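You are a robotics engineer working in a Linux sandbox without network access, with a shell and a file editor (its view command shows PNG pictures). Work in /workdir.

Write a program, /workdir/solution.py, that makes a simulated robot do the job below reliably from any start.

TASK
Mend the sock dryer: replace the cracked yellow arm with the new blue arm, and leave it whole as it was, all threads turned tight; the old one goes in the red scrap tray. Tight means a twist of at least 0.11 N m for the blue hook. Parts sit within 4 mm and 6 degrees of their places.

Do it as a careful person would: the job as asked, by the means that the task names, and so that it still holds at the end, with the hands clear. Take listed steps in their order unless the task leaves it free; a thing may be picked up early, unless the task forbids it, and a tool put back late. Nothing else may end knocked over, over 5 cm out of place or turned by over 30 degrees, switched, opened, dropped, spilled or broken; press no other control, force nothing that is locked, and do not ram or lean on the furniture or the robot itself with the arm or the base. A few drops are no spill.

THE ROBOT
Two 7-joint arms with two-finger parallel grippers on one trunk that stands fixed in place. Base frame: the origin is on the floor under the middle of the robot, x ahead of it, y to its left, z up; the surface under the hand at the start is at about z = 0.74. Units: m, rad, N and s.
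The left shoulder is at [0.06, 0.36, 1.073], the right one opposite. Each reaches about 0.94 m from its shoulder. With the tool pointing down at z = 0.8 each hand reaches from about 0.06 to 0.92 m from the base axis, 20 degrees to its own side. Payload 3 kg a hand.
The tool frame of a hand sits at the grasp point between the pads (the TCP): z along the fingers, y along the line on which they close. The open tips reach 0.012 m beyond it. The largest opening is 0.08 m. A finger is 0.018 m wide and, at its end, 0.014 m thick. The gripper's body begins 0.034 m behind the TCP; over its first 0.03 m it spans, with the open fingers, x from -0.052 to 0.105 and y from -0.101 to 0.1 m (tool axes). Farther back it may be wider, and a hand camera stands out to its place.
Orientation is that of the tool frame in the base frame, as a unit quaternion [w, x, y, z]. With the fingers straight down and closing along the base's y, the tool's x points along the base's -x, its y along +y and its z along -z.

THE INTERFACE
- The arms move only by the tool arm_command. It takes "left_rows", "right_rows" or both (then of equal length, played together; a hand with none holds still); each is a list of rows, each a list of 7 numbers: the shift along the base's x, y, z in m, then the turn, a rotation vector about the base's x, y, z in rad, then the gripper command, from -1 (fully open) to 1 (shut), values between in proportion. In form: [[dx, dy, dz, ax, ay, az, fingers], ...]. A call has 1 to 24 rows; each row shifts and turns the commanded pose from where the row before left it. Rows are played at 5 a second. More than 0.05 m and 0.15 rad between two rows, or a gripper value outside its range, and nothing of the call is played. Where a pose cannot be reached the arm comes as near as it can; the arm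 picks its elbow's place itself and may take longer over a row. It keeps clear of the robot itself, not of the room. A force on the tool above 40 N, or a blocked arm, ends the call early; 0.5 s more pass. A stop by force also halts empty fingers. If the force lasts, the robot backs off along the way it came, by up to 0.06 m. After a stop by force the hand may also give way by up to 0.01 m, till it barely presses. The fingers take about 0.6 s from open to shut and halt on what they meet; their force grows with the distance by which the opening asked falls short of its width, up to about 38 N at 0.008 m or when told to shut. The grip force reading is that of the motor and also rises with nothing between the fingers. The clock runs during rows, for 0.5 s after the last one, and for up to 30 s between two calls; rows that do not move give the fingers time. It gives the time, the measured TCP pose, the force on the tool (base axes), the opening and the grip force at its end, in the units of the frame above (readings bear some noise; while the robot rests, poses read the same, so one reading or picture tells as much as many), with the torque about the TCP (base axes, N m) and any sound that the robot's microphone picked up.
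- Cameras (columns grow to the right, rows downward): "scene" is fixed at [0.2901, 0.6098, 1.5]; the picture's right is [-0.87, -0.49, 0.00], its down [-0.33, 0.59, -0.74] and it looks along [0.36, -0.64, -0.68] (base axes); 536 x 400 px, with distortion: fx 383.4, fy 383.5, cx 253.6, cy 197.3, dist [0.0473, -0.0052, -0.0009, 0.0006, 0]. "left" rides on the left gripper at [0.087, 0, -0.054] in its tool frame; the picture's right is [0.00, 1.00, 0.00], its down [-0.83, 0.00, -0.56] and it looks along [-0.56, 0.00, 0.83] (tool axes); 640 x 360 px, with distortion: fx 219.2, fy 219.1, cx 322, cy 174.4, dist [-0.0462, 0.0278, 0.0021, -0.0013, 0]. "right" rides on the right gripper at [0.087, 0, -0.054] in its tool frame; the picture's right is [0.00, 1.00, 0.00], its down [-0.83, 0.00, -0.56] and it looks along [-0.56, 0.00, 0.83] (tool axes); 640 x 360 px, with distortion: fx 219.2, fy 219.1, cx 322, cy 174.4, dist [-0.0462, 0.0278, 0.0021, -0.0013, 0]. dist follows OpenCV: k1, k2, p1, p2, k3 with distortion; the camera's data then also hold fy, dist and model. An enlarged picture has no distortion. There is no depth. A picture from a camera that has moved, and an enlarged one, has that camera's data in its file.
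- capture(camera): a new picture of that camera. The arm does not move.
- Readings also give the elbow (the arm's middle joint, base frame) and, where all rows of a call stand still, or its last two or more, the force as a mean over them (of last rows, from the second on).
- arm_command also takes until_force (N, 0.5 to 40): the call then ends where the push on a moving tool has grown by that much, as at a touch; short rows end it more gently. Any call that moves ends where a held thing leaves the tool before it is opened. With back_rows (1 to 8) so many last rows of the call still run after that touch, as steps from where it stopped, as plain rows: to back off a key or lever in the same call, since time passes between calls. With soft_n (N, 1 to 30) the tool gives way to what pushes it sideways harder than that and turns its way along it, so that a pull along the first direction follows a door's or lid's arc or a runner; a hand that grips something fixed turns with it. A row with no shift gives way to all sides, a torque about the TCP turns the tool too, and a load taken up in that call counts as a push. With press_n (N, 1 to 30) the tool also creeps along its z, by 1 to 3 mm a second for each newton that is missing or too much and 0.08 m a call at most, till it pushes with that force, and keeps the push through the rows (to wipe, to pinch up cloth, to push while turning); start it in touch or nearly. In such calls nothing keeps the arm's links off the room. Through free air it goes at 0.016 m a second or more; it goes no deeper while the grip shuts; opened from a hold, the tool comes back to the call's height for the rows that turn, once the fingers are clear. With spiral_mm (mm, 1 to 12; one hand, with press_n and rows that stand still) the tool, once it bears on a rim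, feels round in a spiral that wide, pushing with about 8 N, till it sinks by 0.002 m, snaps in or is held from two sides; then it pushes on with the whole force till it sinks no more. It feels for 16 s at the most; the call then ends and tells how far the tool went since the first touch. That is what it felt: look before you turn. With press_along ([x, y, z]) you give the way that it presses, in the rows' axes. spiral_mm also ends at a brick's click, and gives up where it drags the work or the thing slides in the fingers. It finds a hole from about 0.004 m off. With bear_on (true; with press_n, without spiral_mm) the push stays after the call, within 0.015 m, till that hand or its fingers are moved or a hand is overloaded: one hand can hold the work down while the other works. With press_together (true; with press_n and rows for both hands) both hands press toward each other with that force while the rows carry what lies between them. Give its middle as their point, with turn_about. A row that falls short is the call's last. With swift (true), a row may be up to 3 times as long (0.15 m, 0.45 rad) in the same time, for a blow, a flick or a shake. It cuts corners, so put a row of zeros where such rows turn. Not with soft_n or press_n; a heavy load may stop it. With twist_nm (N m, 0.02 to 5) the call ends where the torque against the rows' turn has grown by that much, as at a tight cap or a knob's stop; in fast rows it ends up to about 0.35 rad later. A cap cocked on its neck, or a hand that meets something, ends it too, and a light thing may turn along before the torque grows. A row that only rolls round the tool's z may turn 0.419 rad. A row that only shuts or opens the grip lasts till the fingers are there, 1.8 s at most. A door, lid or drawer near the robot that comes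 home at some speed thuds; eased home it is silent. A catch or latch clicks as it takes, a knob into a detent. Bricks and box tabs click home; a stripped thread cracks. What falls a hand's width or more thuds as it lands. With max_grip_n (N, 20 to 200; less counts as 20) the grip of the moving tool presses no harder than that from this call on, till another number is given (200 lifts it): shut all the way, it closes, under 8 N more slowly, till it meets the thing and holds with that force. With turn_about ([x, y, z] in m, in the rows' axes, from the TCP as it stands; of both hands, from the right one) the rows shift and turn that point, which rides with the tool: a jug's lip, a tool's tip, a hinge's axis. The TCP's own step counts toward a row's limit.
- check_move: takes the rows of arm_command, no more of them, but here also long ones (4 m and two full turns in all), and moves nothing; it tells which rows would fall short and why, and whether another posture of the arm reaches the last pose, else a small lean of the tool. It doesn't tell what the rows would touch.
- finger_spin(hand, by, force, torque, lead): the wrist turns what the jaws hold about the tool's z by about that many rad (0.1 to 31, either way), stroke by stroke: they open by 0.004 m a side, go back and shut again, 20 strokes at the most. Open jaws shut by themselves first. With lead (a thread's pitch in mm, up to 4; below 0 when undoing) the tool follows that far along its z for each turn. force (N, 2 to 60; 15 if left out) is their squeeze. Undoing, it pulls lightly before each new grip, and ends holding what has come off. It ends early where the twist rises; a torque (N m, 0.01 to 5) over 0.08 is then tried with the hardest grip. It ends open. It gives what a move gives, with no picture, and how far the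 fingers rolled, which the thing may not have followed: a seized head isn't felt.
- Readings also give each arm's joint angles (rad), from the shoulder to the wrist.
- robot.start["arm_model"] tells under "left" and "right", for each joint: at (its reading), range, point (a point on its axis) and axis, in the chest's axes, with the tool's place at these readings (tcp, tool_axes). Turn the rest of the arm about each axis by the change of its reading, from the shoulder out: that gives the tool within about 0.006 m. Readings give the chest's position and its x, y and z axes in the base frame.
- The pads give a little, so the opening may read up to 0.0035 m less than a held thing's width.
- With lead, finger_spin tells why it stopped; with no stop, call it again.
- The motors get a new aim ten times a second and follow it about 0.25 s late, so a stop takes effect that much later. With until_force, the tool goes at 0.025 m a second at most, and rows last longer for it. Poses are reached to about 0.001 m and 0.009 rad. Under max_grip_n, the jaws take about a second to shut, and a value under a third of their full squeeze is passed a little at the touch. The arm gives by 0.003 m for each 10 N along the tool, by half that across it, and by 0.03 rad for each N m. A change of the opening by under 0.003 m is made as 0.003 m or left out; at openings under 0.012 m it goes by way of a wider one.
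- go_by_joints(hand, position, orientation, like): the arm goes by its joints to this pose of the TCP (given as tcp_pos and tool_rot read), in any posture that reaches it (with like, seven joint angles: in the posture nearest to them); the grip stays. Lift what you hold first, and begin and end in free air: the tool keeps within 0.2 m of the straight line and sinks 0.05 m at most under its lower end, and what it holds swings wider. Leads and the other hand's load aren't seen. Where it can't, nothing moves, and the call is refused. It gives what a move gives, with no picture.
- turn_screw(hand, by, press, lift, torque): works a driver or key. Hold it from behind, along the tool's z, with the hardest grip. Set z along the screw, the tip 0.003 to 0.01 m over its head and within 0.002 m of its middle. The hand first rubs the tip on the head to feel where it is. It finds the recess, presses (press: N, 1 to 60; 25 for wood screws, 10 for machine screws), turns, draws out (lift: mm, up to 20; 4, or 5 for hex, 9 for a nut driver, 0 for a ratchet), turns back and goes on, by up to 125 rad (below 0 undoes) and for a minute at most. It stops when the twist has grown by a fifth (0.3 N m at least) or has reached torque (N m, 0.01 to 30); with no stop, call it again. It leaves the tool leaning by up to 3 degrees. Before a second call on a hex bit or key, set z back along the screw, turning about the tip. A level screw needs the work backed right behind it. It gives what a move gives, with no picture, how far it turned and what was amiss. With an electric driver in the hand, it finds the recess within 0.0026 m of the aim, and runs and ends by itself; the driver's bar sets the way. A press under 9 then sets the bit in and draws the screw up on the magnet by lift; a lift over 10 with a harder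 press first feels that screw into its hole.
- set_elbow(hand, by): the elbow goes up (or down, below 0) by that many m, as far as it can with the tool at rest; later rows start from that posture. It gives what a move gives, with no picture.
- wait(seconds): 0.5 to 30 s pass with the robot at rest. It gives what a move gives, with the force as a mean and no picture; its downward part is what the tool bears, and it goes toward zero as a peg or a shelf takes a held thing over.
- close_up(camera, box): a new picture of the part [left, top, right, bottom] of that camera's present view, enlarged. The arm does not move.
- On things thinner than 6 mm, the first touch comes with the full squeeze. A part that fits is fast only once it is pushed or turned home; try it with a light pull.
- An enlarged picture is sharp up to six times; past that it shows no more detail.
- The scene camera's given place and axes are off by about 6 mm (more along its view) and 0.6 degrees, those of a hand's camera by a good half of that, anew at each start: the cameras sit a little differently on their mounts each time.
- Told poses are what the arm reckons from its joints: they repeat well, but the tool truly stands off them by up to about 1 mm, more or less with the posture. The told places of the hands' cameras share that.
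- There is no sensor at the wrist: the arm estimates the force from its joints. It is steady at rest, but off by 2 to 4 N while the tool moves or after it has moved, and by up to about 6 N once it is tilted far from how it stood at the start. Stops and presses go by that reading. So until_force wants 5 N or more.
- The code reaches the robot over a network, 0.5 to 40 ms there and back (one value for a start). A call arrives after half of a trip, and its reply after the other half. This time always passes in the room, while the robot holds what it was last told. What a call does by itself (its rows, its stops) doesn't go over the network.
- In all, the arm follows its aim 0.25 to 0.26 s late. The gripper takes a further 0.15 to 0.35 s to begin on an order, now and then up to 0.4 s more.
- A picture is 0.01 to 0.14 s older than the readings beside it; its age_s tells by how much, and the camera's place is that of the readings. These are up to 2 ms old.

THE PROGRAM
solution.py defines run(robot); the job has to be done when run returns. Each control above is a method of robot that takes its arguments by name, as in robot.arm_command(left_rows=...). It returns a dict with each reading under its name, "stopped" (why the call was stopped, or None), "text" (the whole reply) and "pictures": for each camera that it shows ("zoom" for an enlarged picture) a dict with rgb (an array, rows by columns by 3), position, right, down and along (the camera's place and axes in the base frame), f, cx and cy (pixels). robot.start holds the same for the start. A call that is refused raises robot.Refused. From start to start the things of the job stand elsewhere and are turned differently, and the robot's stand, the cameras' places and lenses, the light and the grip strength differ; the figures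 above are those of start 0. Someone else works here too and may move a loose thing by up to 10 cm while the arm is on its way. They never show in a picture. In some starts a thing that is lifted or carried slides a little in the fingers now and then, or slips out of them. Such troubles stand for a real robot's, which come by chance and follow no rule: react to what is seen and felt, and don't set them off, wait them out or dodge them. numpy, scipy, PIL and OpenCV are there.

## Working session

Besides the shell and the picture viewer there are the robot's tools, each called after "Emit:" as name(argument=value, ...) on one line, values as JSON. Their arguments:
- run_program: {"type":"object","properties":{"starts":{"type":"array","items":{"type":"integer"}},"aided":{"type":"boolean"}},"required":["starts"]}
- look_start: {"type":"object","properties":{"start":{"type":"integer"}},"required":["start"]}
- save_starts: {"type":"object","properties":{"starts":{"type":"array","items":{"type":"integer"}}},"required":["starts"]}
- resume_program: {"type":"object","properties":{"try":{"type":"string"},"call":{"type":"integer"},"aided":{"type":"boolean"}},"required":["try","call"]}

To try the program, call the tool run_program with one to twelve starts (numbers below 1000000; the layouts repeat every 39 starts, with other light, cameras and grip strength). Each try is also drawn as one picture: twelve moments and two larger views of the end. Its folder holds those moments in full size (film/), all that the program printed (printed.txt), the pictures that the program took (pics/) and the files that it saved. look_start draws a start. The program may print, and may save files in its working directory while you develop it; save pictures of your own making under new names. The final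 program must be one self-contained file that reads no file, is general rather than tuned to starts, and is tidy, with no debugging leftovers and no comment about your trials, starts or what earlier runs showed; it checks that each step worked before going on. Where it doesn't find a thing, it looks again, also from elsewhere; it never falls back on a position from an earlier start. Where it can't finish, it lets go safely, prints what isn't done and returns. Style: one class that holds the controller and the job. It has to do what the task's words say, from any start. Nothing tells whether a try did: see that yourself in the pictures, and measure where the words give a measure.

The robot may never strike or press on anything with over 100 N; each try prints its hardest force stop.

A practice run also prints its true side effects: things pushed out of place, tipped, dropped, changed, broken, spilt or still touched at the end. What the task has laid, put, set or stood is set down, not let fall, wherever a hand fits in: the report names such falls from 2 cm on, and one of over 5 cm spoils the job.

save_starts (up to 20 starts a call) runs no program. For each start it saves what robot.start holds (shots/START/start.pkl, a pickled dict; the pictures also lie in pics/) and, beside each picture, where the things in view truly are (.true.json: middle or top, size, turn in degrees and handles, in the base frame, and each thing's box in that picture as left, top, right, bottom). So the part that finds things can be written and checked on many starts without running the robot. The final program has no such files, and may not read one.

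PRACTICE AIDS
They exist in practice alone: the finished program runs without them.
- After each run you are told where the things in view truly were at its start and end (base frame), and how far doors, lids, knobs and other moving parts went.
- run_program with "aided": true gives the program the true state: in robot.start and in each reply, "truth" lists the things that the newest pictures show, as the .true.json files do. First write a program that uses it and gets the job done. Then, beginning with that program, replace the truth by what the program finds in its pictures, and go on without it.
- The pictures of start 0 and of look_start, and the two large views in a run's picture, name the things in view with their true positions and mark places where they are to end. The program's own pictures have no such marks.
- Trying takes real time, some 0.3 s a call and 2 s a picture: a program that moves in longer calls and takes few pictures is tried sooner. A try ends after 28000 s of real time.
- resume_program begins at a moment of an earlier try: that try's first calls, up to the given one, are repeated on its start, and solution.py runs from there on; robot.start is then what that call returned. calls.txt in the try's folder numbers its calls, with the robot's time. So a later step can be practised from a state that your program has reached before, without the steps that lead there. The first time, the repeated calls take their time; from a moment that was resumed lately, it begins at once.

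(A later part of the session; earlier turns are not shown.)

```bash
cd /workdir && sed -n 1,420p src/main.py
```

```text
"""Mend the sock dryer: swap the cracked yellow arm for the new blue one.

The hook is unscrewed, the hub lid lifted off, the old arm laid in the scrap tray, the new
arm let into its slot, and lid and hook are put back and tightened.  All parts are found by
fitting the outlines of simple solid models to the hand cameras' pictures.
Poses are 4 x 4 matrices; lengths are in m, angles in rad.
"""
import cv2
import numpy as np
from numpy.linalg import inv, norm
from scipy import ndimage
from scipy.spatial import ConvexHull, cKDTree
from scipy.spatial.transform import Rotation


def frame(shift=(0, 0, 0), turn=(0, 0, 0)):
    """Pose from a shift and a rotation vector or matrix."""
    turn = np.asarray(turn, float)
    pose = np.eye(4)
    pose[:3, :3] = turn if turn.ndim == 2 else cv2.Rodrigues(turn)[0]
    pose[:3, 3] = shift
    return pose


def apply(pose, points):
    return np.asarray(points, float) @ pose[:3, :3].T + pose[:3, 3]


def rotvec(pose):
    return Rotation.from_matrix(pose[:3, :3]).as_rotvec()


def heading(pose):
    """The part of a pose's rotation that is a turn about the vertical."""
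    _, _, z, w = Rotation.from_matrix(pose[:3, :3]).as_quat()
    return wrap(2 * np.arctan2(z, w))


def tilt(pose):
    return np.arccos(np.clip(pose[2, 2], -1, 1))


def wrap(angle, period=2 * np.pi):
    return (angle + period / 2) % period - period / 2


def raised(pose, by):
    return frame((0, 0, by)) @ pose


def withdrawn(tool, by):
    return tool @ frame((0, 0, -by))


def middle_of(pieces):
    corners = np.vstack(pieces)
    return (corners.min(0) + corners.max(0)) / 2


def lattice(*spans, step=0.01):
    """Points that fill a box."""
    axes = [np.linspace(a, b, int(np.ceil(abs(b - a) / step)) + 1) for a, b in spans]
    return np.stack(np.meshgrid(*axes, indexing="ij"), -1).reshape(-1, len(spans))


def filling(pieces):
    """Points that fill convex pieces evenly."""
    corners = np.vstack(pieces)
    points = lattice(*zip(corners.min(0), corners.max(0)), step=0.002)
    inside = [(np.c_[points, np.ones(len(points))] @ ConvexHull(piece).equations.T).max(1) < 0.001 for piece in pieces]
    return points[np.any(inside, axis=0)]


def box(xs, ys, zs, bevel=0.0):
    """Corner points of a box, with rounded edges if a bevel is given."""
    cuts = [(0, 1, 1), (1, 0, 1), (1, 1, 0), (.3, .3, 1), (.3, 1, .3), (1, .3, .3)]
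    cuts = bevel * np.array(cuts if bevel else cuts[:1])
    return np.vstack([np.array([x, y, z]) + cuts * (i, j, k)
                      for i, x in zip((1, -1), sorted(xs))
                      for j, y in zip((1, -1), sorted(ys))
                      for k, z in zip((1, -1), sorted(zs))])


def lathe(profile, sides=36):
    """Corner points of a solid of revolution about z; profile holds (radius, z) pairs."""
    a = np.arange(sides) * 2 * np.pi / sides
    return np.vstack([np.c_[r * np.cos(a), r * np.sin(a), np.full(sides, z)] for r, z in profile])


def wire(path, radius):
    """Convex pieces of a round wire along a path in the x-z plane."""
    path = np.array(path)
    ways = np.gradient(path, axis=0)
    ways /= norm(ways, axis=1)[:, None]
    c, s = radius * np.cos(np.arange(12) * np.pi / 6), radius * np.sin(np.arange(12) * np.pi / 6)
    rings = [np.c_[x - c * dz, s, z + c * dx] for (x, z), (dx, dz) in zip(path, ways)]
    return [np.vstack(rings[i:i + 2]) for i in range(len(rings) - 1)]


class DryerRepair:
    """Robot control, vision and the job."""

    SIDE = {"left": 1, "right": -1}
    DOWN = np.diag([-1.0, 1.0, -1.0, 1.0])
    REACH = 0.795                    # from the shoulder, with the fingers pointing down
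    CLEARANCE = 0.025                # between a carried thing and what it passes over
    PLAY = 0.022                     # the fingers come to a thing opened this much wider than it is
    # The gripper without its fingers, in the tool's frame: slab, box on its back, camera, wrist.
    BODY = np.vstack([lattice((-0.03, 0.03), (-0.104, 0.104), (-0.1, -0.03)),
                      lattice((-0.054, -0.04), (-0.05, 0.05), (-0.1, -0.036)),
                      lattice((0.04, 0.108), (-0.022, 0.022), (-0.08, -0.04)),
                      lattice((-0.055, 0.055), (-0.08, 0.08), (-0.14, -0.11))])
    TABLE_COLOUR = np.array([136.0, 120.0, 91.0])
    CELL, CELLS = 0.005, 321         # maps of the table are centred on the dryer

    # The dryer's frame: middle of the hub's top, x along the slot to be mended.
    HUB_HEIGHT, STAR_RADIUS, SLOT_START, ARM_SAG = 0.081, 0.173, 0.016, 0.025
    HUB = lathe([(0.039, -0.05), (0.039, 0.0)], 16)
    STUD = lathe([(0.004, 0.0), (0.004, 0.033)], 8)
    PITCH = 0.00125
    # An arm's frame: top of the bar's inner end, x along the bar.
    BAR = box((0, 0.157), (-0.005, 0.005), (-0.0118, 0), 0.0014)
    TENON = box((0, 0.012), (-0.0048, 0.0048), (-0.038, -0.01), 0.001)
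    PEGS = [np.vstack([box((x - half, x + half), (-0.005, 0.005), (z, z)) for half, z in ends])
            for x in (0.0795, 0.144)
            for ends in (((0.0098, -0.021), (0.0048, -0.046)), ((0.0048, -0.046), (0.0035, -0.069)))]
    RACK_HEIGHT = 0.092
    RACK = [box((-0.01, 0.024), (-0.014, 0.014), (-0.092, -0.013)),
            box((0.104, 0.116), (-0.01, 0.01), (-0.092, -0.013)),
            box((-0.012, 0.125), (-0.015, 0.015), (-0.092, -0.085))]
    # Lid, hook and tray have their frames in the middle of their undersides.
    LID_HEIGHT = 0.018
    LID = [lathe([(0.04, 0), (0.04, 0.005)]), lathe([(0.016, 0.005), (0.016, 0.018)], 16)]
    HOOK = [lathe([(0.015, 0), (0.015, 0.016), (0.0127, 0.0195), (0.006, 0.0223)], 12)] + wire(
        [(0, 0.02), (0, 0.032)] + [(0.021 * np.cos(a), 0.0593 + 0.021 * np.sin(a))
                                   for a in np.radians(np.linspace(-128, -385, 15))], 0.0039)
    TUB = np.vstack([box((-0.102, 0.102), (-0.063, 0.063), (0, 0.004)),
                     box((-0.1115, 0.1115), (-0.067, 0.067), (0.025, 0.028)),
                     box((-0.1055, 0.1055), (-0.073, 0.073), (0.025, 0.028))])
    TRAY = [TUB[:8], TUB[TUB[:, 0] > 0], TUB[TUB[:, 0] < 0], TUB[TUB[:, 1] > 0], TUB[TUB[:, 1] < 0]]
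    TRAY_FLOOR = 0.004

    # name: (colour, pieces of that colour, other pieces)
    THINGS = {"hook": ("blue", HOOK, []),
              "lid": ("grey", LID, []),
              "old arm": ("yellow", [BAR, TENON] + PEGS, []),
              "new arm": ("blue", [BAR, TENON], PEGS),
              "tray": ("red", TRAY, [])}
    # Parts that can serve as a rake: (lowest point, its radius)
    RAKES = {"hook": ((0, 0, 0), 0.015), "old arm": ((0.144, 0, -0.069), 0.005)}

    def __init__(self, robot):
        self.robot = robot
        self.now = robot.start
        self.table = 0.74
        self.jaws = dict.fromkeys(self.SIDE, -1.0)
        self.chest = frame(robot.start["chest position"], np.transpose(robot.start["chest axes"]))
        self.shoulder, self.roll_range, self.told_mount, self.mount, self.gain = {}, {}, {}, {}, {}
        for hand in self.SIDE:
            model = robot.start["arm_model"][hand]
            self.shoulder[hand] = apply(self.chest, model["point"][0])
            self.roll_range[hand] = np.sort(self.SIDE[hand] * np.array(model["range"][-1]))
            picture = robot.start["pictures"][hand]
            self.told_mount[hand] = inv(self.tool(hand)) @ self.told_camera(picture)
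            self.mount[hand] = self.told_mount[hand]
            self.gain[hand] = self.white_balance(picture)
        self.dryer = {}              # hand: the dryer's pose as that hand sees it
        self.pose = {}               # name: last known pose of a thing that is not in a hand
        self.held = {}               # hand: (name, pose of the thing in the tool's frame)
        self.width = {}              # hand: its opening when it took what it holds
        self.lost = set()            # names of things that have fallen and not been seen since
        self.rack = None
        self.map_corner = None
        self.bare = np.zeros((self.CELLS,) * 2)    # votes for each cell's being bare table
        self.hook_seat = None        # the tight hook's pose in the dryer's frame
        self.thread = 0.0            # how far the hook had to be turned to come off
        self.undone = 0.0            # how far it now is from tight
        self.tight = True

    # ------------------------------------------------------------------ moving

    def tool(self, hand):
        w, x, y, z = self.now[hand + "_tool_rot"]
        return frame(self.now[hand + "_tcp_pos"], Rotation.from_quat([x, y, z, w]).as_matrix())

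    def opening(self, hand):
        return self.now[hand + "_opening"]

    def pointing_down(self, place, yaw):
        """Tool pose with the fingers down and the camera looking along yaw."""
        return frame(place, (0, 0, yaw)) @ self.DOWN

    def azimuth(self, hand, place):
        dx, dy = place[:2] - self.shoulder[hand][:2]
        return np.arctan2(dy, dx)

    def stretch(self, hand, pose):
        """How far out the wrist is at this tool pose."""
        return norm(apply(pose, (0, 0, -0.1))[:2] - self.shoulder[hand][:2])

    def roll(self, hand, pose):
        """How far the wrist is turned from the middle of its range at this tool pose."""
        middle = self.azimuth(hand, pose[:3, 3]) + self.roll_range[hand].mean()
        return wrap(heading(pose @ self.DOWN) - middle)

    def posture(self, hand, pose):
        """Joint angles for this tool pose, well inside their ranges and with elbow and wrist bent; or None."""
        if not 0.2 < self.stretch(hand, pose) < self.REACH + 0.04:
            return None
        model, side = self.robot.start["arm_model"][hand], self.SIDE[hand]
        points, axes, limits = (np.array(model[key]) for key in ("point", "axis", "range"))
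        goal, end = inv(self.chest) @ pose, frame(model["tcp"], np.transpose(model["tool_axes"]))
        angles = np.array([-side * self.azimuth(hand, pose[:3, 3]), 0.4, 0, 1.8, 0, 1.0,
                           side * (self.roll(hand, pose) + self.roll_range[hand].mean())])
        for _ in range(20):
            link, joints = np.eye(4), []
            for point, axis, turn in zip(points, axes, angles - model["at"]):
                joints.append((apply(link, point), link[:3, :3] @ axis))
                link = link @ frame(point, axis * turn) @ frame(-point)
            tool = link @ end
            miss = np.r_[goal[:3, 3] - tool[:3, 3], 0.2 * rotvec(goal @ inv(tool))]
            if norm(miss) < 0.001:
                angles[6] = limits[6].mean() + wrap(angles[6] - limits[6].mean())
                inside = (angles > limits[:, 0] + 0.15) & (angles < limits[:, 1] - 0.15)
                return angles if inside.all() and angles[3] > 0.6 and angles[5] > 0.6 * abs(angles[4]) else None
            hinges, ways = np.swapaxes(joints, 0, 1)
            slopes = np.c_[np.cross(ways, tool[:3, 3] - hinges), 0.2 * ways]
            slopes[2] = 0
            angles += np.clip(slopes @ np.linalg.solve(slopes.T @ slopes + 1e-4 * np.eye(6), miss), -0.5, 0.5)
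        return None

    def can_reach(self, hand, *poses):
        return all(self.posture(hand, pose) is not None for pose in poses)

    def play(self, hand, steps, **options):
        """Play rows of (shift, turn) with the present grip; returns why they stopped, if they did."""
        rows = [[*map(float, step), self.jaws[hand]] for step in steps]
        for first in range(0, len(rows), 24):
            self.now = self.robot.arm_command(**{hand + "_rows": rows[first:first + 24]}, **options)
            if self.now["stopped"]:
                break
        return self.now["stopped"]

    def follow(self, hand, poses, **options):
        poses = [self.tool(hand)] + list(poses)
        return self.play(hand, [np.r_[b[:3, 3] - a[:3, 3], rotvec(b @ inv(a))]
                                for a, b in zip(poses, poses[1:])], **options)

    def line(self, hand, start, goal, step):
        """Poses on a straight line that turn the wrist the way its range allows."""
        ends = [pose @ self.DOWN for pose in (start, goal)]
        yaws = [heading(end) for end in ends]
        leans = [rotvec(frame(turn=(0, 0, -yaw)) @ end) for yaw, end in zip(yaws, ends)]
        turn = wrap(yaws[1] - yaws[0])
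        if abs(turn) > 0.3:
            turn += 2 * np.pi * round((self.roll(hand, goal) - self.roll(hand, start) - turn) / (2 * np.pi))
        shift = goal[:3, 3] - start[:3, 3]
        rows = max(norm(shift) / step, (abs(turn) + norm(leans[1] - leans[0])) / 0.13)
        pace = np.ones(max(1, int(np.ceil(rows))))
        if rows > 2:
            pace = np.r_[0.5, pace, 0.5]
        return [frame(start[:3, 3] + t * shift, (0, 0, yaws[0] + t * turn))
                @ frame(turn=leans[0] + t * (leans[1] - leans[0])) @ self.DOWN
                for t in np.cumsum(pace) / pace.sum()]

    def go(self, hand, goal, step=0.04, **options):
        return self.follow(hand, self.line(hand, self.tool(hand), goal, step), **options)

    def move(self, hand, goal, step=0.04, tolerance=0.006):
        """Move through free air; anything that stops the arm is a fault."""
        for _ in range(3):
            self.go(hand, goal, step)
            self.check_move(hand)
            if norm(self.tool(hand)[:3, 3] - goal[:3, 3]) < tolerance:
                return
        raise RuntimeError(f"the {hand} hand cannot reach {goal[:3, 3].round(3)}")

    def settle(self, hand, goal, point=(0, 0, 0)):
        """Move, then correct until the given point of the tool is right to a fraction of a mm."""
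        self.move(hand, goal)
        for _ in range(5):
            tool = self.tool(hand)
            turn = rotvec(goal @ inv(tool))
            miss = apply(goal, point) - apply(tool, point)
            if norm(miss) < 0.0004 and norm(turn) < 0.01:
                break
            self.play(hand, [0.6 * np.r_[goal[:3, 3] - tool[:3, 3], turn] if norm(turn) >= 0.01
                             else 0.6 * np.r_[miss, 0, 0, 0]])

    def swing(self, hand, goal):
        """Cross over by the joints, so that the arm's posture cannot drift; False if that cannot be done."""
        posture = self.posture(hand, goal)
        if posture is None:
            return False
        x, y, z, w = Rotation.from_matrix(goal[:3, :3]).as_quat().tolist()
        try:
            self.now = self.robot.go_by_joints(hand=hand, position=goal[:3, 3].tolist(),
                                               orientation=[w, x, y, z], like=posture.tolist())
        except self.robot.Refused:
            return False
        self.check_move(hand)
        return True

    def above(self, hand, pose, height):
        """The pose brought up to this height over the table, and drawn in if it is then out of reach."""
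        pose = raised(pose, max(0.0, self.table + height - pose[2, 3]))
        inward = frame(turn=(0, 0, self.azimuth(hand, pose[:3, 3])))[:3, 0] * -0.012
        choices = (frame(k * inward) @ pose for k in range(6))
        return next((choice for choice in choices if self.can_reach(hand, choice)), pose)

    def travel(self, hand, goal):
        """Rise to a height that clears everything, cross over and come down to the goal."""
        if hand in self.held:
            return self.carry(hand, goal)
        start = self.tool(hand)
        way, turn = norm(goal[:2, 3] - start[:2, 3]), norm(rotvec(goal @ inv(start)))
        far = (way > 0.15 or turn > 1.5 or abs(self.roll(hand, goal) - self.roll(hand, start)) > 1.5
               or abs(self.now[hand + "_joint angles"][2]) > 0.7)
        height = 0.25 if far else 0.21
        if way > 0.01 or turn > 0.1:
            if start[2, 3] < self.table + height - 0.005:
                self.move(hand, self.above(hand, start, height), tolerance=0.03)
            over = self.above(hand, goal, height)
            if not (far and self.swing(hand, over)):
                self.move(hand, over, tolerance=0.03)
        if norm(self.tool(hand) - goal) > 0.02 or norm(self.tool(hand)[:3, 3] - goal[:3, 3]) > 0.003:
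            self.move(hand, goal)

    def carry(self, hand, goal):
        """Bring the held thing to the goal at an easy pace, no higher than is needed to clear what lies between."""
        name, in_hand = self.held[hand]
        points = np.vstack([self.gripper(self.width[hand]), apply(in_hand, filling(self.pieces(name)))])
        relief = cv2.dilate(self.relief(hand, doubt=0.1), np.ones((7, 7)))
        path = [self.tool(hand)] + self.line(hand, self.tool(hand), goal, 0.016)
        needs = np.array([(self.sample(relief, self.cells(placed)) - placed[:, 2]).max() + self.CLEARANCE
                          for placed in (apply(pose, points) for pose in path)])
        rows = np.arange(len(path))
        lifts = np.maximum((needs - 0.014 * np.abs(rows[:, None] - rows)).max(1), 0)
        path = [raised(pose, lift) for pose, lift in zip(path, lifts)]
        if len(path) > 2:
            self.follow(hand, self.line(hand, self.tool(hand), path[0], 0.02) + path)
            self.check_move(hand)
        self.move(hand, goal, 0.02)

    def feel(self, hand, goal, force=8, step=0.004):
        """Go slowly toward the goal until something bears; returns the distance left."""
        left = np.inf
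        for _ in range(3):
            stopped = self.go(hand, goal, step, until_force=force)
            self.check_grip(hand)
            before, left = left, norm(self.tool(hand)[:3, 3] - goal[:3, 3])
            if not stopped or before - left < 0.0007:
                break
        return left

    def set_opening(self, hand, width):
        self.jaws[hand] = float(np.clip(1 - width / 0.04, -1, 1))
        self.play(hand, [np.zeros(6)] * 3)

    def check_grip(self, hand):
        """Raise an error if the thing that the hand should hold has left it."""
        gone = "left the tool" in (self.now["stopped"] or "")
        if hand in self.held and (gone or self.opening(hand) < 0.5 * self.width[hand]):
            name = self.forget(hand)
            self.lost.add(name)
            raise RuntimeError(f"the {name} slipped out of the {hand} hand")

    def check_move(self, hand):
        self.check_grip(hand)
        if self.now["stopped"]:
            raise RuntimeError(f"the {hand} arm was stopped: {self.now['stopped']}")

    def holder(self, name):
        return next((hand for hand in self.held if self.held[hand][0] == name), None)

    def forget(self, hand):
        """Note that the hand no longer holds its thing; returns the thing's name."""
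        name, in_hand = self.held.pop(hand)
        if not self.holder(name):
            self.pose[name] = self.tool(hand) @ in_hand
        return name

    def park(self, hand):
        home = self.pointing_down(np.r_[self.shoulder[hand][:2] + (0.27, 0), self.table + 0.33], 0)
        if norm(self.tool(hand) - home) > 0.03:
            self.travel(hand, home)

    def work_with(self, hand):
        """Take the other hand out of this one's way."""
        self.park(self.other(hand))

    def other(self, hand):
        return "left" if hand == "right" else "right"

    # ------------------------------------------------------------------ pictures

    @staticmethod
    def told_camera(picture):
        axes = np.array([picture["right"], picture["down"], picture["along"]]).T
        return frame(picture["position"], Rotation.from_matrix(axes).as_matrix())

    def white_balance(self, picture):
        """Colour gains that give the table top, which fills the middle of the view, its usual colour."""
        rows, columns = picture["rgb"].shape[:2]
        patch = cv2.blur(picture["rgb"].astype(np.float32), (5, 5))
        patch = patch[rows // 5:3 * rows // 5, columns // 3:2 * columns // 3].reshape(-1, 3) + 1
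        hue = np.log(patch[:, [0, 2]] / patch[:, 1:2])
        trials = hue[::97]
        alike = norm(hue[None, ::7] - trials[:, None], axis=2) < 0.05
        usual = trials[alike.sum(1).argmax()]
        return self.TABLE_COLOUR / np.median(patch[norm(hue - usual, axis=1) < 0.08], axis=0)

    def view(self, hand, picture):
        """A picture without distortion or colour cast, with the tool's pose when it was taken."""
        rgb, f = picture["rgb"], picture["f"]
        seen = np.ones(rgb.shape[:2], np.uint8)
        if "dist" in picture:
            lens = [np.array([[f, 0, picture["cx"]], [0, fy, picture["cy"]], [0, 0, 1]])
                    for fy in (picture["fy"], f)]
            maps = cv2.initUndistortRectifyMap(lens[0], np.array(picture["dist"]), None, lens[1],
```

```bash
cd /workdir && sed -n 420,860p src/main.py
```

```text
            maps = cv2.initUndistortRectifyMap(lens[0], np.array(picture["dist"]), None, lens[1],
                                               seen.shape[::-1], cv2.CV_32FC1)
            rgb = cv2.remap(rgb, *maps, cv2.INTER_LINEAR, borderMode=cv2.BORDER_REPLICATE)
            seen = cv2.remap(seen, *maps, cv2.INTER_NEAREST)
        seen[max(0, int(picture["cy"] + 0.76 * f)):] = 0
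        seen = cv2.erode(seen, np.ones((9, 9), np.uint8), borderValue=0)
        rgb = cv2.GaussianBlur(rgb.astype(np.float32), (0, 0), 0.7) * np.float32(self.gain[hand])
        return {"hand": hand, "rgb": rgb, "seen": seen, "f": f, "centre": np.array([picture["cx"], picture["cy"]]),
                "tool": self.told_camera(picture) @ inv(self.told_mount[hand]),
                "opening": self.opening(hand), "masks": {}}

    def look(self, hand, points=None):
        """Take a picture with a hand's camera; given points, an enlarged one that holds them."""
        if points is None:
            return self.view(hand, self.robot.capture(camera=hand)["pictures"][hand])
        wide = self.robot.start["pictures"][hand]
        size = np.array(wide["rgb"].shape[1::-1])
        lens = {"f": wide["f"], "centre": np.array([wide["cx"], wide["cy"]])}
        pixels = np.clip(self.pixels(lens, apply(inv(self.tool(hand) @ self.mount[hand]), points)), 0, size)
        low, high = pixels.min(0), pixels.max(0)
        span = size * np.clip(((high - low + 30) / size).max(), 0.2, 0.9)
        corner = np.clip((low + high - span) / 2, 0, size - span)
        reply = self.robot.close_up(camera=hand, box=[int(v) for v in (*corner, *(corner + span))])
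        return self.view(hand, reply["pictures"]["zoom"])

    def camera(self, view):
        return view["tool"] @ self.mount[view["hand"]]

    @staticmethod
    def pixels(view, points):
        """Picture coordinates of points given in the camera's frame."""
        return points[..., :2] / np.maximum(points[..., 2:], 0.01) * view["f"] + view["centre"]

    @staticmethod
    def mask(view, colour):
        """How much each pixel looks like the named colour, from 0 to 1."""
        if colour not in view["masks"]:
            logs = np.log(cv2.GaussianBlur(view["rgb"], (0, 0), 0.8) + 6)
            red, blue = logs[..., 0] - logs[..., 1], logs[..., 2] - logs[..., 1]
            dark = np.percentile(logs[::4, ::4, 1], 75) - logs[..., 1]
            tests = {"blue": [(blue - red, 0.2, 0.55)],
                     "yellow": [(blue, -0.38, -0.52), (red, 0.35, 0.25)],
                     "red": [(red, 0.55, 0.8)],
                     "brown": [(red, 0.08, 0.16), (red, 0.8, 0.6), (dark, 0.3, 0.55)],
                     "grey": [(blue - red, -0.32, -0.18), (blue - red, 0.4, 0.2), (dark, 1.1, 0.8)],
                     "black": [(dark, 0.6, 1.1), (abs(blue - red), 0.6, 0.4)],
                     "table": [(np.hypot(red - 0.12, blue + 0.26), 0.08, 0.05), (dark, 1.0, 0.8)]}[colour]
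            view["masks"][colour] = np.float32(np.prod(
                [np.clip((value - no) / (yes - no), 0, 1) for value, no, yes in tests], axis=0))
        return view["masks"][colour]

    def shadow(self, view, pieces):
        """The pixels covered by convex pieces given in the camera's frame."""
        image = np.zeros_like(view["seen"])
        for piece in pieces:
            if piece[:, 2].max() > 0.012:
                corners = np.clip(self.pixels(view, piece), -4000, 4000) * 8
                cv2.fillConvexPoly(image, cv2.convexHull(corners.round().astype(np.int32)), 1, shift=3)
        return image

    @staticmethod
    def fingers(opening, margin=0.0012):
        """The two pads and the two finger stems in the tool's frame."""
        pads, stems = [], []
        for side in (1, -1):
            def across(near, far):
                return side * (opening / 2 + near), side * (opening / 2 + far)
            pads.append(box((-0.0092 - margin, 0.0088 + margin), across(0.0001, 0.0093 + 5 * margin),
                            (-0.0052 - margin, 0.0095 + margin)))
            stems.append(np.vstack([box((-0.0105, 0.0105), across(0.008, 0.018), (-0.012, -0.004)),
                                    box((-0.014, 0.014), across(0.014, 0.04), (-0.06, -0.034))]))
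        return pads, stems

    def in_the_way(self, view, pieces=()):
        """The fingers and the given pieces of the room, in the camera's frame."""
        to_camera = inv(self.mount[view["hand"]])
        pads, stems = self.fingers(view["opening"])
        return ([apply(to_camera, piece) for piece in pads + stems]
                + [apply(to_camera @ inv(view["tool"]), piece) for piece in pieces])

    # ------------------------------------------------------------------ fitting models

    def outline(self, view, pose, pieces, hiders):
        """Points on a model's visible outline (in its own frame) and the outward directions there."""
        placed = [apply(pose, piece) for piece in pieces]
        points, normals = [np.zeros((0, 3))], [np.zeros((0, 2))]
        for piece, corners in zip(pieces, placed):
            if corners[:, 2].min() < 0.012:
                continue
            flat = self.pixels(view, corners)
            a = cv2.convexHull(np.float32(flat), returnPoints=False).ravel()
            b = np.roll(a, -1)
            sides = flat[b] - flat[a]
            lengths = norm(sides, axis=1)
            ends = np.r_[0, np.cumsum(lengths)]
            along = np.arange(2.5, ends[-1], 5)
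            i = np.searchsorted(ends, along) - 1
            t = (along - ends[i]) / lengths[i]
            t = t * corners[a[i], 2] / (t * corners[a[i], 2] + (1 - t) * corners[b[i], 2])
            points.append(piece[a[i]] + t[:, None] * (piece[b[i]] - piece[a[i]]))
            normals.append(sides[i, ::-1] * (1, -1) / lengths[i, None])
        points, normals = np.vstack(points), np.vstack(normals)
        flat = self.pixels(view, apply(pose, points))
        clear = view["seen"] & ~self.shadow(view, hiders)
        free = clear & ~self.shadow(view, placed)
        keep = (self.sample(clear, flat - 2 * normals) > 0) & (self.sample(free, flat + 3 * normals) > 0)
        return points[keep], normals[keep]

    @staticmethod
    def sample(image, pixels):
        """The image's values at the nearest pixels; 0 outside it."""
        column, row = np.moveaxis(pixels.round().astype(int), -1, 0)
        rows, columns = image.shape
        inside = (column >= 0) & (column < columns) & (row >= 0) & (row < rows)
        return image[row.clip(0, rows - 1), column.clip(0, columns - 1)] * inside

    def edges(self, view, colour, pixels, normals, reach):
        """Along each normal: how far off the colour ends, and whether it does within reach."""
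        half = int(np.ceil(reach.max())) + 6
        steps = np.arange(-half, half + 1)
        grid = [np.float32(pixels[:, k:k + 1] + normals[:, k:k + 1] * steps) for k in (0, 1)]
        member, rgb = (cv2.remap(image, *grid, cv2.INTER_LINEAR, borderMode=cv2.BORDER_REPLICATE)
                       for image in (self.mask(view, colour), view["rgb"]))
        drop = cv2.filter2D(member, -1, np.float32([[1, 1, 1, 0, 0, 0, -1, -1, -1]]) / 3,
                            borderType=cv2.BORDER_REPLICATE)
        slope = norm(np.gradient(rgb, axis=1), axis=2)
        off = np.abs(steps) / reach[:, None]
        score = np.maximum(drop, 0) * np.sqrt(slope) * (1 - off ** 2 / 2) * (off <= 1)
        row = np.arange(len(pixels))
        best = score.argmax(1).clip(3, 2 * half - 3)
        found = (drop[row, best] > 0.35) & (score[row, best] > 0)
        best += slope[row[:, None], best[:, None] + (-1, 0, 1)].argmax(1) - 1
        a, b, c = (slope[row, best + k] for k in (-1, 0, 1))
        return steps[best] + np.clip((a - c) / (2 * np.minimum(a - 2 * b + c, -1e-3)), -1, 1), found

    def fit(self, models, poses, doubt, reach=0.008):
        """Find the parameters that lay the models' outlines on the edges in their pictures.

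        models: (view, pieces, colour, hiders) each; poses(parameters): each model's pose in its
        camera's frame; doubt: how far from zero each parameter may plausibly be.
        Returns the parameters and, for each model, the share of its outline that was matched.
        """
        doubt = np.array(doubt, float)
        x = np.zeros(len(doubt))
        for reach in np.r_[np.geomspace(reach, 0.0012, 5), 0.0012]:
            matches = []
            for (view, pieces, colour, hiders), pose in zip(models, poses(x * doubt)):
                points, normals = self.outline(view, pose, pieces, hiders)
                placed = apply(pose, points)
                flat, scale = self.pixels(view, placed), view["f"] / placed[:, 2]
                offset, found = np.zeros(0), np.zeros(0, bool)
                if len(points):
                    offset, found = self.edges(view, colour, flat, normals, np.maximum(reach * scale, 2.5))
                matches.append((points[found], normals[found], (flat + normals * offset[:, None])[found],
                                scale[found], len(points)))

            def misfit(x):
                return np.concatenate([((self.pixels(model[0], apply(pose, match[0])) - match[2]) * match[1]).sum(1)
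                                       for model, pose, match in zip(models, poses(x * doubt), matches)])

            scale = np.concatenate([match[3] for match in matches])
            noise = np.hypot(0.35, 0.0001 * scale)
            errors = misfit(x)
            slopes = np.stack([(misfit(x + 1e-3 * unit) - errors) / 1e-3 for unit in np.eye(len(x))], 1)
            step = np.zeros(len(x))
            for round_ in range(8):
                width = np.maximum(0.5 * reach * scale * 0.7 ** round_, 1.5 * noise)
                weight = 0.2 / (noise * (1 + ((errors + slopes @ step) / width) ** 2)) ** 2
                step = -np.linalg.solve(slopes.T @ (slopes * weight[:, None]) + np.eye(len(x)),
                                        slopes.T @ (weight * errors) + x)
            x = x + step
        hits = np.split(np.abs(misfit(x)) < 3.5 * noise, np.cumsum([len(match[0]) for match in matches])[:-1])
        return x * doubt, np.array([hit.sum() / max(match[4], 15) for hit, match in zip(hits, matches)])

    def refine(self, views, pieces, colour, pose, doubt, axes=None, hiders=(), reach=0.008):
        """Fit one model's pose; doubt is its shift and turn along the given axes."""
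        axes = pose if axes is None else axes

        def moved(x):
            return axes @ frame(x[:3], x[3:]) @ inv(axes) @ pose

        to_cameras = [inv(self.camera(view)) for view in views]
        x, shares = self.fit([(view, pieces, colour, self.in_the_way(view, hiders)) for view in views],
                             lambda x: [to_camera @ moved(x) for to_camera in to_cameras], doubt, reach)
        return moved(x), shares.mean()

    def from_above(self, view, image, height, corner, cells, cell):
        """An image redrawn as a map of the level plane at the given height."""
        xs, ys = np.meshgrid(corner[0] + cell * np.arange(cells), corner[1] + cell * np.arange(cells))
        points = apply(inv(self.camera(view)), np.dstack([xs, ys, np.full(xs.shape, height)]))
        flat = np.float32(self.pixels(view, points))
        return cv2.remap(np.float32(image), flat[..., 0], flat[..., 1], cv2.INTER_LINEAR) * (points[..., 2] > 0.02)

    def match(self, view, image, pieces, poses, middle, radius):
        """Slide each level pose of a model over the table; (score, pose) for each, the best first."""
        cell = 0.002 if radius < 0.3 else 0.003
        eye = self.camera(view)[:3, 3]
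        centre = middle_of(pieces)
        half = int(norm(np.vstack(pieces) - centre, axis=1).max() * 1.5 / cell) + 8
        cells = 2 * (half + int(radius / cell)) + 1
        corner = middle[:2] - cell * (cells // 2)
        maps, found = {}, []
        for pose in poses:
            pose = frame(np.r_[middle[:2] - apply(pose, centre)[:2], 0]) @ pose
            height = round(apply(pose, centre)[2], 3)
            if height not in maps:
                maps[height] = np.float32(self.from_above(view, image, height, corner, cells, cell))
            shape = np.zeros((2 * half + 1,) * 2, np.uint8)
            for piece in pieces:
                rays = apply(pose, piece) - eye
                flat = (eye[:2] + rays[:, :2] * (height - eye[2]) / rays[:, 2:] - middle[:2]) / cell + half
                cv2.fillConvexPoly(shape, cv2.convexHull((flat * 8).round().astype(np.int32)), 1, shift=3)
            rim = cv2.dilate(shape, np.ones((11, 11), np.uint8)) - cv2.dilate(shape, np.ones((3, 3), np.uint8))
            template = np.float32(shape / max(shape.sum(), 1) - rim / max(rim.sum(), 1))
            _, score, _, at = cv2.minMaxLoc(cv2.matchTemplate(maps[height], template, cv2.TM_CCORR))
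            found.append((score, frame(np.r_[cell * (np.array(at) + half - cells // 2), 0]) @ pose))
        return sorted(found, key=lambda item: -item[0])

    # ------------------------------------------------------------------ what stands where

    def slot(self, number=0, sag=0.0):
        """Pose of the arm in one of the six slots, in the dryer's frame."""
        return (frame(turn=(0, 0, number * np.pi / 3)) @ frame((0.03, 0, 0), (0, sag, 0))
                @ frame((self.SLOT_START - 0.03, 0, 0)))

    def sound_arms(self, pieces, sag=ARM_SAG):
        """These pieces of each of the five sound arms, in the dryer's frame."""
        return [apply(self.slot(number, sag), piece) for number in range(1, 6) for piece in pieces]

    def solids(self, hand, but=()):
        """Convex pieces of all that is known to stand on the table, save the things named."""
        pieces = [apply(self.dryer[hand], piece)
                  for piece in [self.HUB, self.STUD] + self.sound_arms([self.BAR] + self.PEGS)]
        if self.rack is not None:
            pieces += [apply(self.rack, piece) for piece in self.RACK]
        for name, pose in self.pose.items():
            if name not in but:
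                pieces += [apply(pose, piece) for piece in self.THINGS[name][1] + self.THINGS[name][2]]
        return pieces

    def lookalikes(self, hand, name):
        """Pieces near which a thing's outline cannot be told from the rest."""
        colour = self.THINGS[name][0]
        own = {"blue": self.sound_arms([self.BAR]), "grey": [self.HUB - (0, 0, 0.004)] + self.sound_arms(self.PEGS)}
        pieces = [apply(self.dryer[hand], piece) for piece in own.get(colour, [])]
        for other, pose in self.everything().items():
            if other != name and (self.THINGS[other][0] == colour or self.holder(other)):
                pieces += [apply(pose, piece) for piece in self.THINGS[other][1]]
        return pieces

    @staticmethod
    def is_match(name, share):
        """Whether enough of a thing's outline was matched; yellow stands out least from the table."""
        return share > (0.45 if name == "old arm" else 0.55)

    def spot(self, view, name, rests, middle, radius, pieces=None):
        """Search a picture for a thing in any of the given resting poses; (pose, share matched)."""
        colour = self.THINGS[name][0]
        pieces = pieces or self.THINGS[name][1]
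        others = self.lookalikes(view["hand"], name)
        taken = cv2.dilate(self.shadow(view, self.in_the_way(view, others)), np.ones((5, 5), np.uint8))
        image = self.mask(view, colour) * (view["seen"] & ~taken)
        period = {"lid": 0.1, "tray": np.pi}.get(name, 2 * np.pi)
        poses = [frame((0, 0, self.table), (0, 0, yaw)) @ rest
                 for rest in rests for yaw in np.arange(0, period, np.pi / 24)]
        centre = middle_of(pieces)
        found = self.match(view, image, pieces, poses, middle, radius)
        if found[0][0] < 0.15:
            return None, 0.0
        found = self.match(view, image, pieces, poses, apply(found[0][1], centre), 0.04)
        fits = [self.refine([view], pieces, colour, pose, (0.01, 0.01, 0.001, 0.01, 0.01, 0.15),
                            frame(apply(pose, centre)), others) for _, pose in found[:3]]
        return max(fits, key=lambda item: item[1])

    def find_dryer(self, view):
        """The dryer's pose from its star of arms, or None."""
        spokes = [apply(self.slot(number), box((0.03, 0.157), (-0.005, 0.005), (-0.01, 0))) for number in range(6)]
        eye = self.camera(view)
        ahead = eye[:3, 3] + eye[:3, 2] * (self.table - eye[2, 3]) / eye[2, 2]
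        poses = [frame((0, 0, self.table + self.HUB_HEIGHT), (0, 0, yaw)) for yaw in np.radians(range(0, 60, 4))]
        blue, yellow = self.mask(view, "blue") * view["seen"], self.mask(view, "yellow") * view["seen"]
        score, pose = self.match(view, np.maximum(blue, yellow), spokes, poses, ahead, 0.55)[0]
        if score < 0.25:
            return None
        pose = self.match(view, np.maximum(blue, yellow), spokes, poses, pose[:3, 3], 0.03)[0][1]
        odd = [(yellow - blue)[self.shadow(view, [apply(inv(eye) @ pose, spoke)]) > 0] for spoke in spokes]
        odd = [values.mean() if values.size else -1 for values in odd]
        return pose @ frame(turn=(0, 0, np.argmax(odd) * np.pi / 3)) if max(odd) > 0.15 else None

    def find_spare(self, view):
        """The pose of the new arm on its rack, or None; the rack's block marks the tenon's end."""
        pose, share = self.spot(view, "new arm", [frame((0, 0, self.RACK_HEIGHT))],
                                self.dryer[view["hand"]][:3, 3], 0.6, [self.BAR])
        if share < 0.5:
            return None
        poses = [pose, pose @ frame((0.157, 0, 0), (0, 0, np.pi))]
        brown = [self.mask(view, "brown")[self.shadow(view, [apply(inv(self.camera(view)) @ pose, self.RACK[0])]) > 0]
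                 for pose in poses]
        brown = [values.mean() if values.size else 0 for values in brown]
        return poses[np.argmax(brown)] if max(brown) > 0.35 and np.ptp(brown) > 0.15 else None

    def note_parts(self, dryer):
        self.pose.update({"old arm": dryer @ self.slot(0, self.ARM_SAG), "lid": dryer,
                          "hook": raised(dryer, self.LID_HEIGHT)})

    def note(self, view):
        """Add what a wide picture shows to the rough layout."""
        if not self.dryer:
            pose = self.find_dryer(view)
            if pose is None:
                return
            self.dryer = dict.fromkeys(self.SIDE, pose)
            self.map_corner = pose[:2, 3] - self.CELL * (self.CELLS // 2)
            self.note_parts(pose)
        if self.rack is None:
            self.rack = self.find_spare(view)
            if self.rack is not None:
                self.pose["new arm"] = self.rack
        if "tray" not in self.pose:
            pose, share = self.spot(view, "tray", [np.eye(4)], self.dryer[view["hand"]][:3, 3], 0.6)
            if share > 0.5:
                self.pose["tray"] = pose

    def survey(self):
        """Find dryer, new arm and tray, looking from further places for as long as one is missing."""
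        for hand in ("right", "left"):
            self.note(self.view(hand, self.robot.start["pictures"][hand]))
        for ahead, aside in ((0.5, 0.1), (0.5, 0.3), (0.62, 0.2), (0.35, 0.2)):
            for hand in self.SIDE:
                if self.rack is not None and "tray" in self.pose:
                    return
                self.work_with(hand)
                self.travel(hand, self.pointing_down((ahead, self.SIDE[hand] * aside, self.table + 0.38), 0))
                self.note(self.look(hand))
        if self.rack is None or "tray" not in self.pose:
            raise RuntimeError("dryer, new arm and tray were not all found")

    def viewpoint(self, hand, place, height, back=0.1, swing=0.0):
        """A tool pose, height above the table, from which the camera looks at the place."""
        yaw = self.azimuth(hand, place) + swing
        toward = np.array([np.cos(yaw), np.sin(yaw), 0])
        at = np.r_[place[:2], self.table + height] - back * toward
        if hand in self.held:    # what the hand holds hides the middle of the view
            at += np.copysign(0.1, yaw) * np.cross(toward, (0, 0, 1))
        away = at - self.shoulder[hand]
        away[2] = 0
        at -= away * max(0.0, 1 - (self.REACH - 0.02) / norm(away))
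        return self.pointing_down(at, yaw)

    def calibrate(self, hand):
        """Measure how the hand's camera really sits, from its fingers and three views of the dryer."""
        self.work_with(hand)
        for height in (0.25, 0.3, 0.22):
            hub = self.dryer[hand][:3, 3]
            wide, close, mounts = [], [], []
            for swing, back, width in ((-0.8, 0.11, 0.08), (0.0, -0.03, 0.055), (0.8, 0.11, 0.035)):
                self.travel(hand, self.viewpoint(hand, hub, height, back, swing * self.SIDE[hand]))
                self.set_opening(hand, width)
                picture = self.robot.capture(camera=hand)["pictures"][hand]
                mounts.append(inv(self.tool(hand)) @ self.told_camera(picture))
                wide.append(picture)
                span = box((-0.012, 0.012), (-width / 2 - 0.016, width / 2 + 0.016), (-0.008, 0.012))
                close.append(self.look(hand, apply(self.tool(hand), span)))
            self.told_mount[hand] = frame(np.mean(mounts, axis=0)[:3, 3],
                                          Rotation.from_matrix(np.array(mounts)[:, :3, :3]).mean().as_matrix())
            wide = [dict(self.view(hand, picture), opening=view["opening"]) for picture, view in zip(wide, close)]
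            if self.solve_mount(hand, wide, close):
                self.note_parts(self.dryer[hand])
                for view in wide + [self.view(hand, self.robot.start["pictures"][hand])]:
                    self.note_table(view)
                return
        raise RuntimeError(f"the {hand} camera could not be calibrated")

    def solve_mount(self, hand, wide, close):
        to_camera = inv(self.told_mount[hand])
        shifts = np.mgrid[-9:10:1.5, -9:10:1.5, -15:16:3].reshape(3, -1).T / 1000
        score = 0
        for view in close:
            pads, stems = self.fingers(view["opening"], 0)
            points, normals = self.outline(view, to_camera, pads, [apply(to_camera, stem) for stem in stems])
            flat = self.pixels(view, apply(to_camera, points) + shifts[:, None])
            black, step = self.mask(view, "black"), 0.012 * view["f"] * normals
            score += (self.sample(black, flat - step) - self.sample(black, flat + step)).mean(1)
        mount = self.mount[hand] = self.told_mount[hand] @ frame(-shifts[np.argmax(score)])
        bars = self.sound_arms([self.BAR])
        middle = [apply(self.dryer[hand], lathe([(0.045, -0.04), (0.045, 0.01), (0.03, 0.105)], 16))]
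        dryer, _ = self.refine(wide, bars, "blue", self.dryer[hand], (0.02, 0.02, 0.003, 1e-4, 1e-4, 0.06),
                               hiders=middle, reach=0.015)
        models = [(view, self.fingers(view["opening"], 0)[0], "black",
                   [apply(inv(mount), stem) for stem in self.fingers(view["opening"])[1]]) for view in close]
        models += [(view, bars, "blue", self.in_the_way(view, middle)) for view in wide]

        def solution(x):
            return mount @ frame(x[:3], x[3:6]), dryer @ frame(x[6:9], (0, 0, x[9]))

        def poses(x):
            camera, star = solution(x)
            return [inv(camera)] * len(close) + [inv(view["tool"] @ camera) @ star for view in wide]

        x, shares = self.fit(models, poses, [0.003] * 3 + [0.008] * 3 + [0.005] * 3 + [0.02], 0.004)
        if shares.min() < 0.5:
            return False
        self.mount[hand], self.dryer[hand] = solution(x)
        self.table = self.dryer[hand][2, 3] - self.HUB_HEIGHT
        return True

    def measure_dryer(self, hand):
        """The dryer's pose as seen from where the hand now is; the arm's own errors then cancel."""
        dryer = self.dryer[hand]
        view = self.look(hand, apply(dryer, lathe([(0.075, 0)], 8)))
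        hiders = [apply(dryer, self.STUD)] + [
            apply(pose, piece) for name, pose in self.everything().items() for piece in self.pieces(name)]
        pose, share = self.refine([view], self.sound_arms([self.BAR]), "blue", dryer,
                                  (0.002, 0.002, 1e-5, 1e-5, 1e-5, 0.005), hiders=hiders, reach=0.003)
        return pose if share > 0.5 else dryer

    def pieces(self, name):
        return self.THINGS[name][1] + self.THINGS[name][2]

    def everything(self):
        """The poses of all loose things, those in the hands included."""
        return dict(self.pose, **{name: self.tool(hand) @ in_hand for hand, (name, in_hand) in self.held.items()})

    def centred(self, name, pose):
        """Level axes in the middle of a thing that has this pose."""
        return frame(apply(pose, middle_of(self.THINGS[name][1])))

    def examine(self, hand, name, pose, doubt, axes=None, reach=0.008):
        """Refine a thing's pose in an enlarged picture; (pose, share of its outline matched).

        If it fits badly, it is tried with only the nearest edges, and then free to lean.
        """
        colour, pieces, _ = self.THINGS[name]
        view, others = self.look(hand, apply(pose, np.vstack(pieces))), self.lookalikes(hand, name)
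        axes = self.centred(name, pose) if axes is None else axes
        best, share = self.refine([view], pieces, colour, pose, doubt, axes, others, reach)
        leaning = np.maximum(doubt, (0, 0, 0, 0.05, 0.05, 0))
        for doubt, reach, bias in ((doubt, 0.0015, 0.02), (leaning, 0.004, 0.12)):
            if share < 0.7:
                other, better = self.refine([view], pieces, colour, pose, doubt, axes, others, reach)
                if better > share + bias and norm(apply(other - pose, middle_of(pieces))) < 0.004:
```

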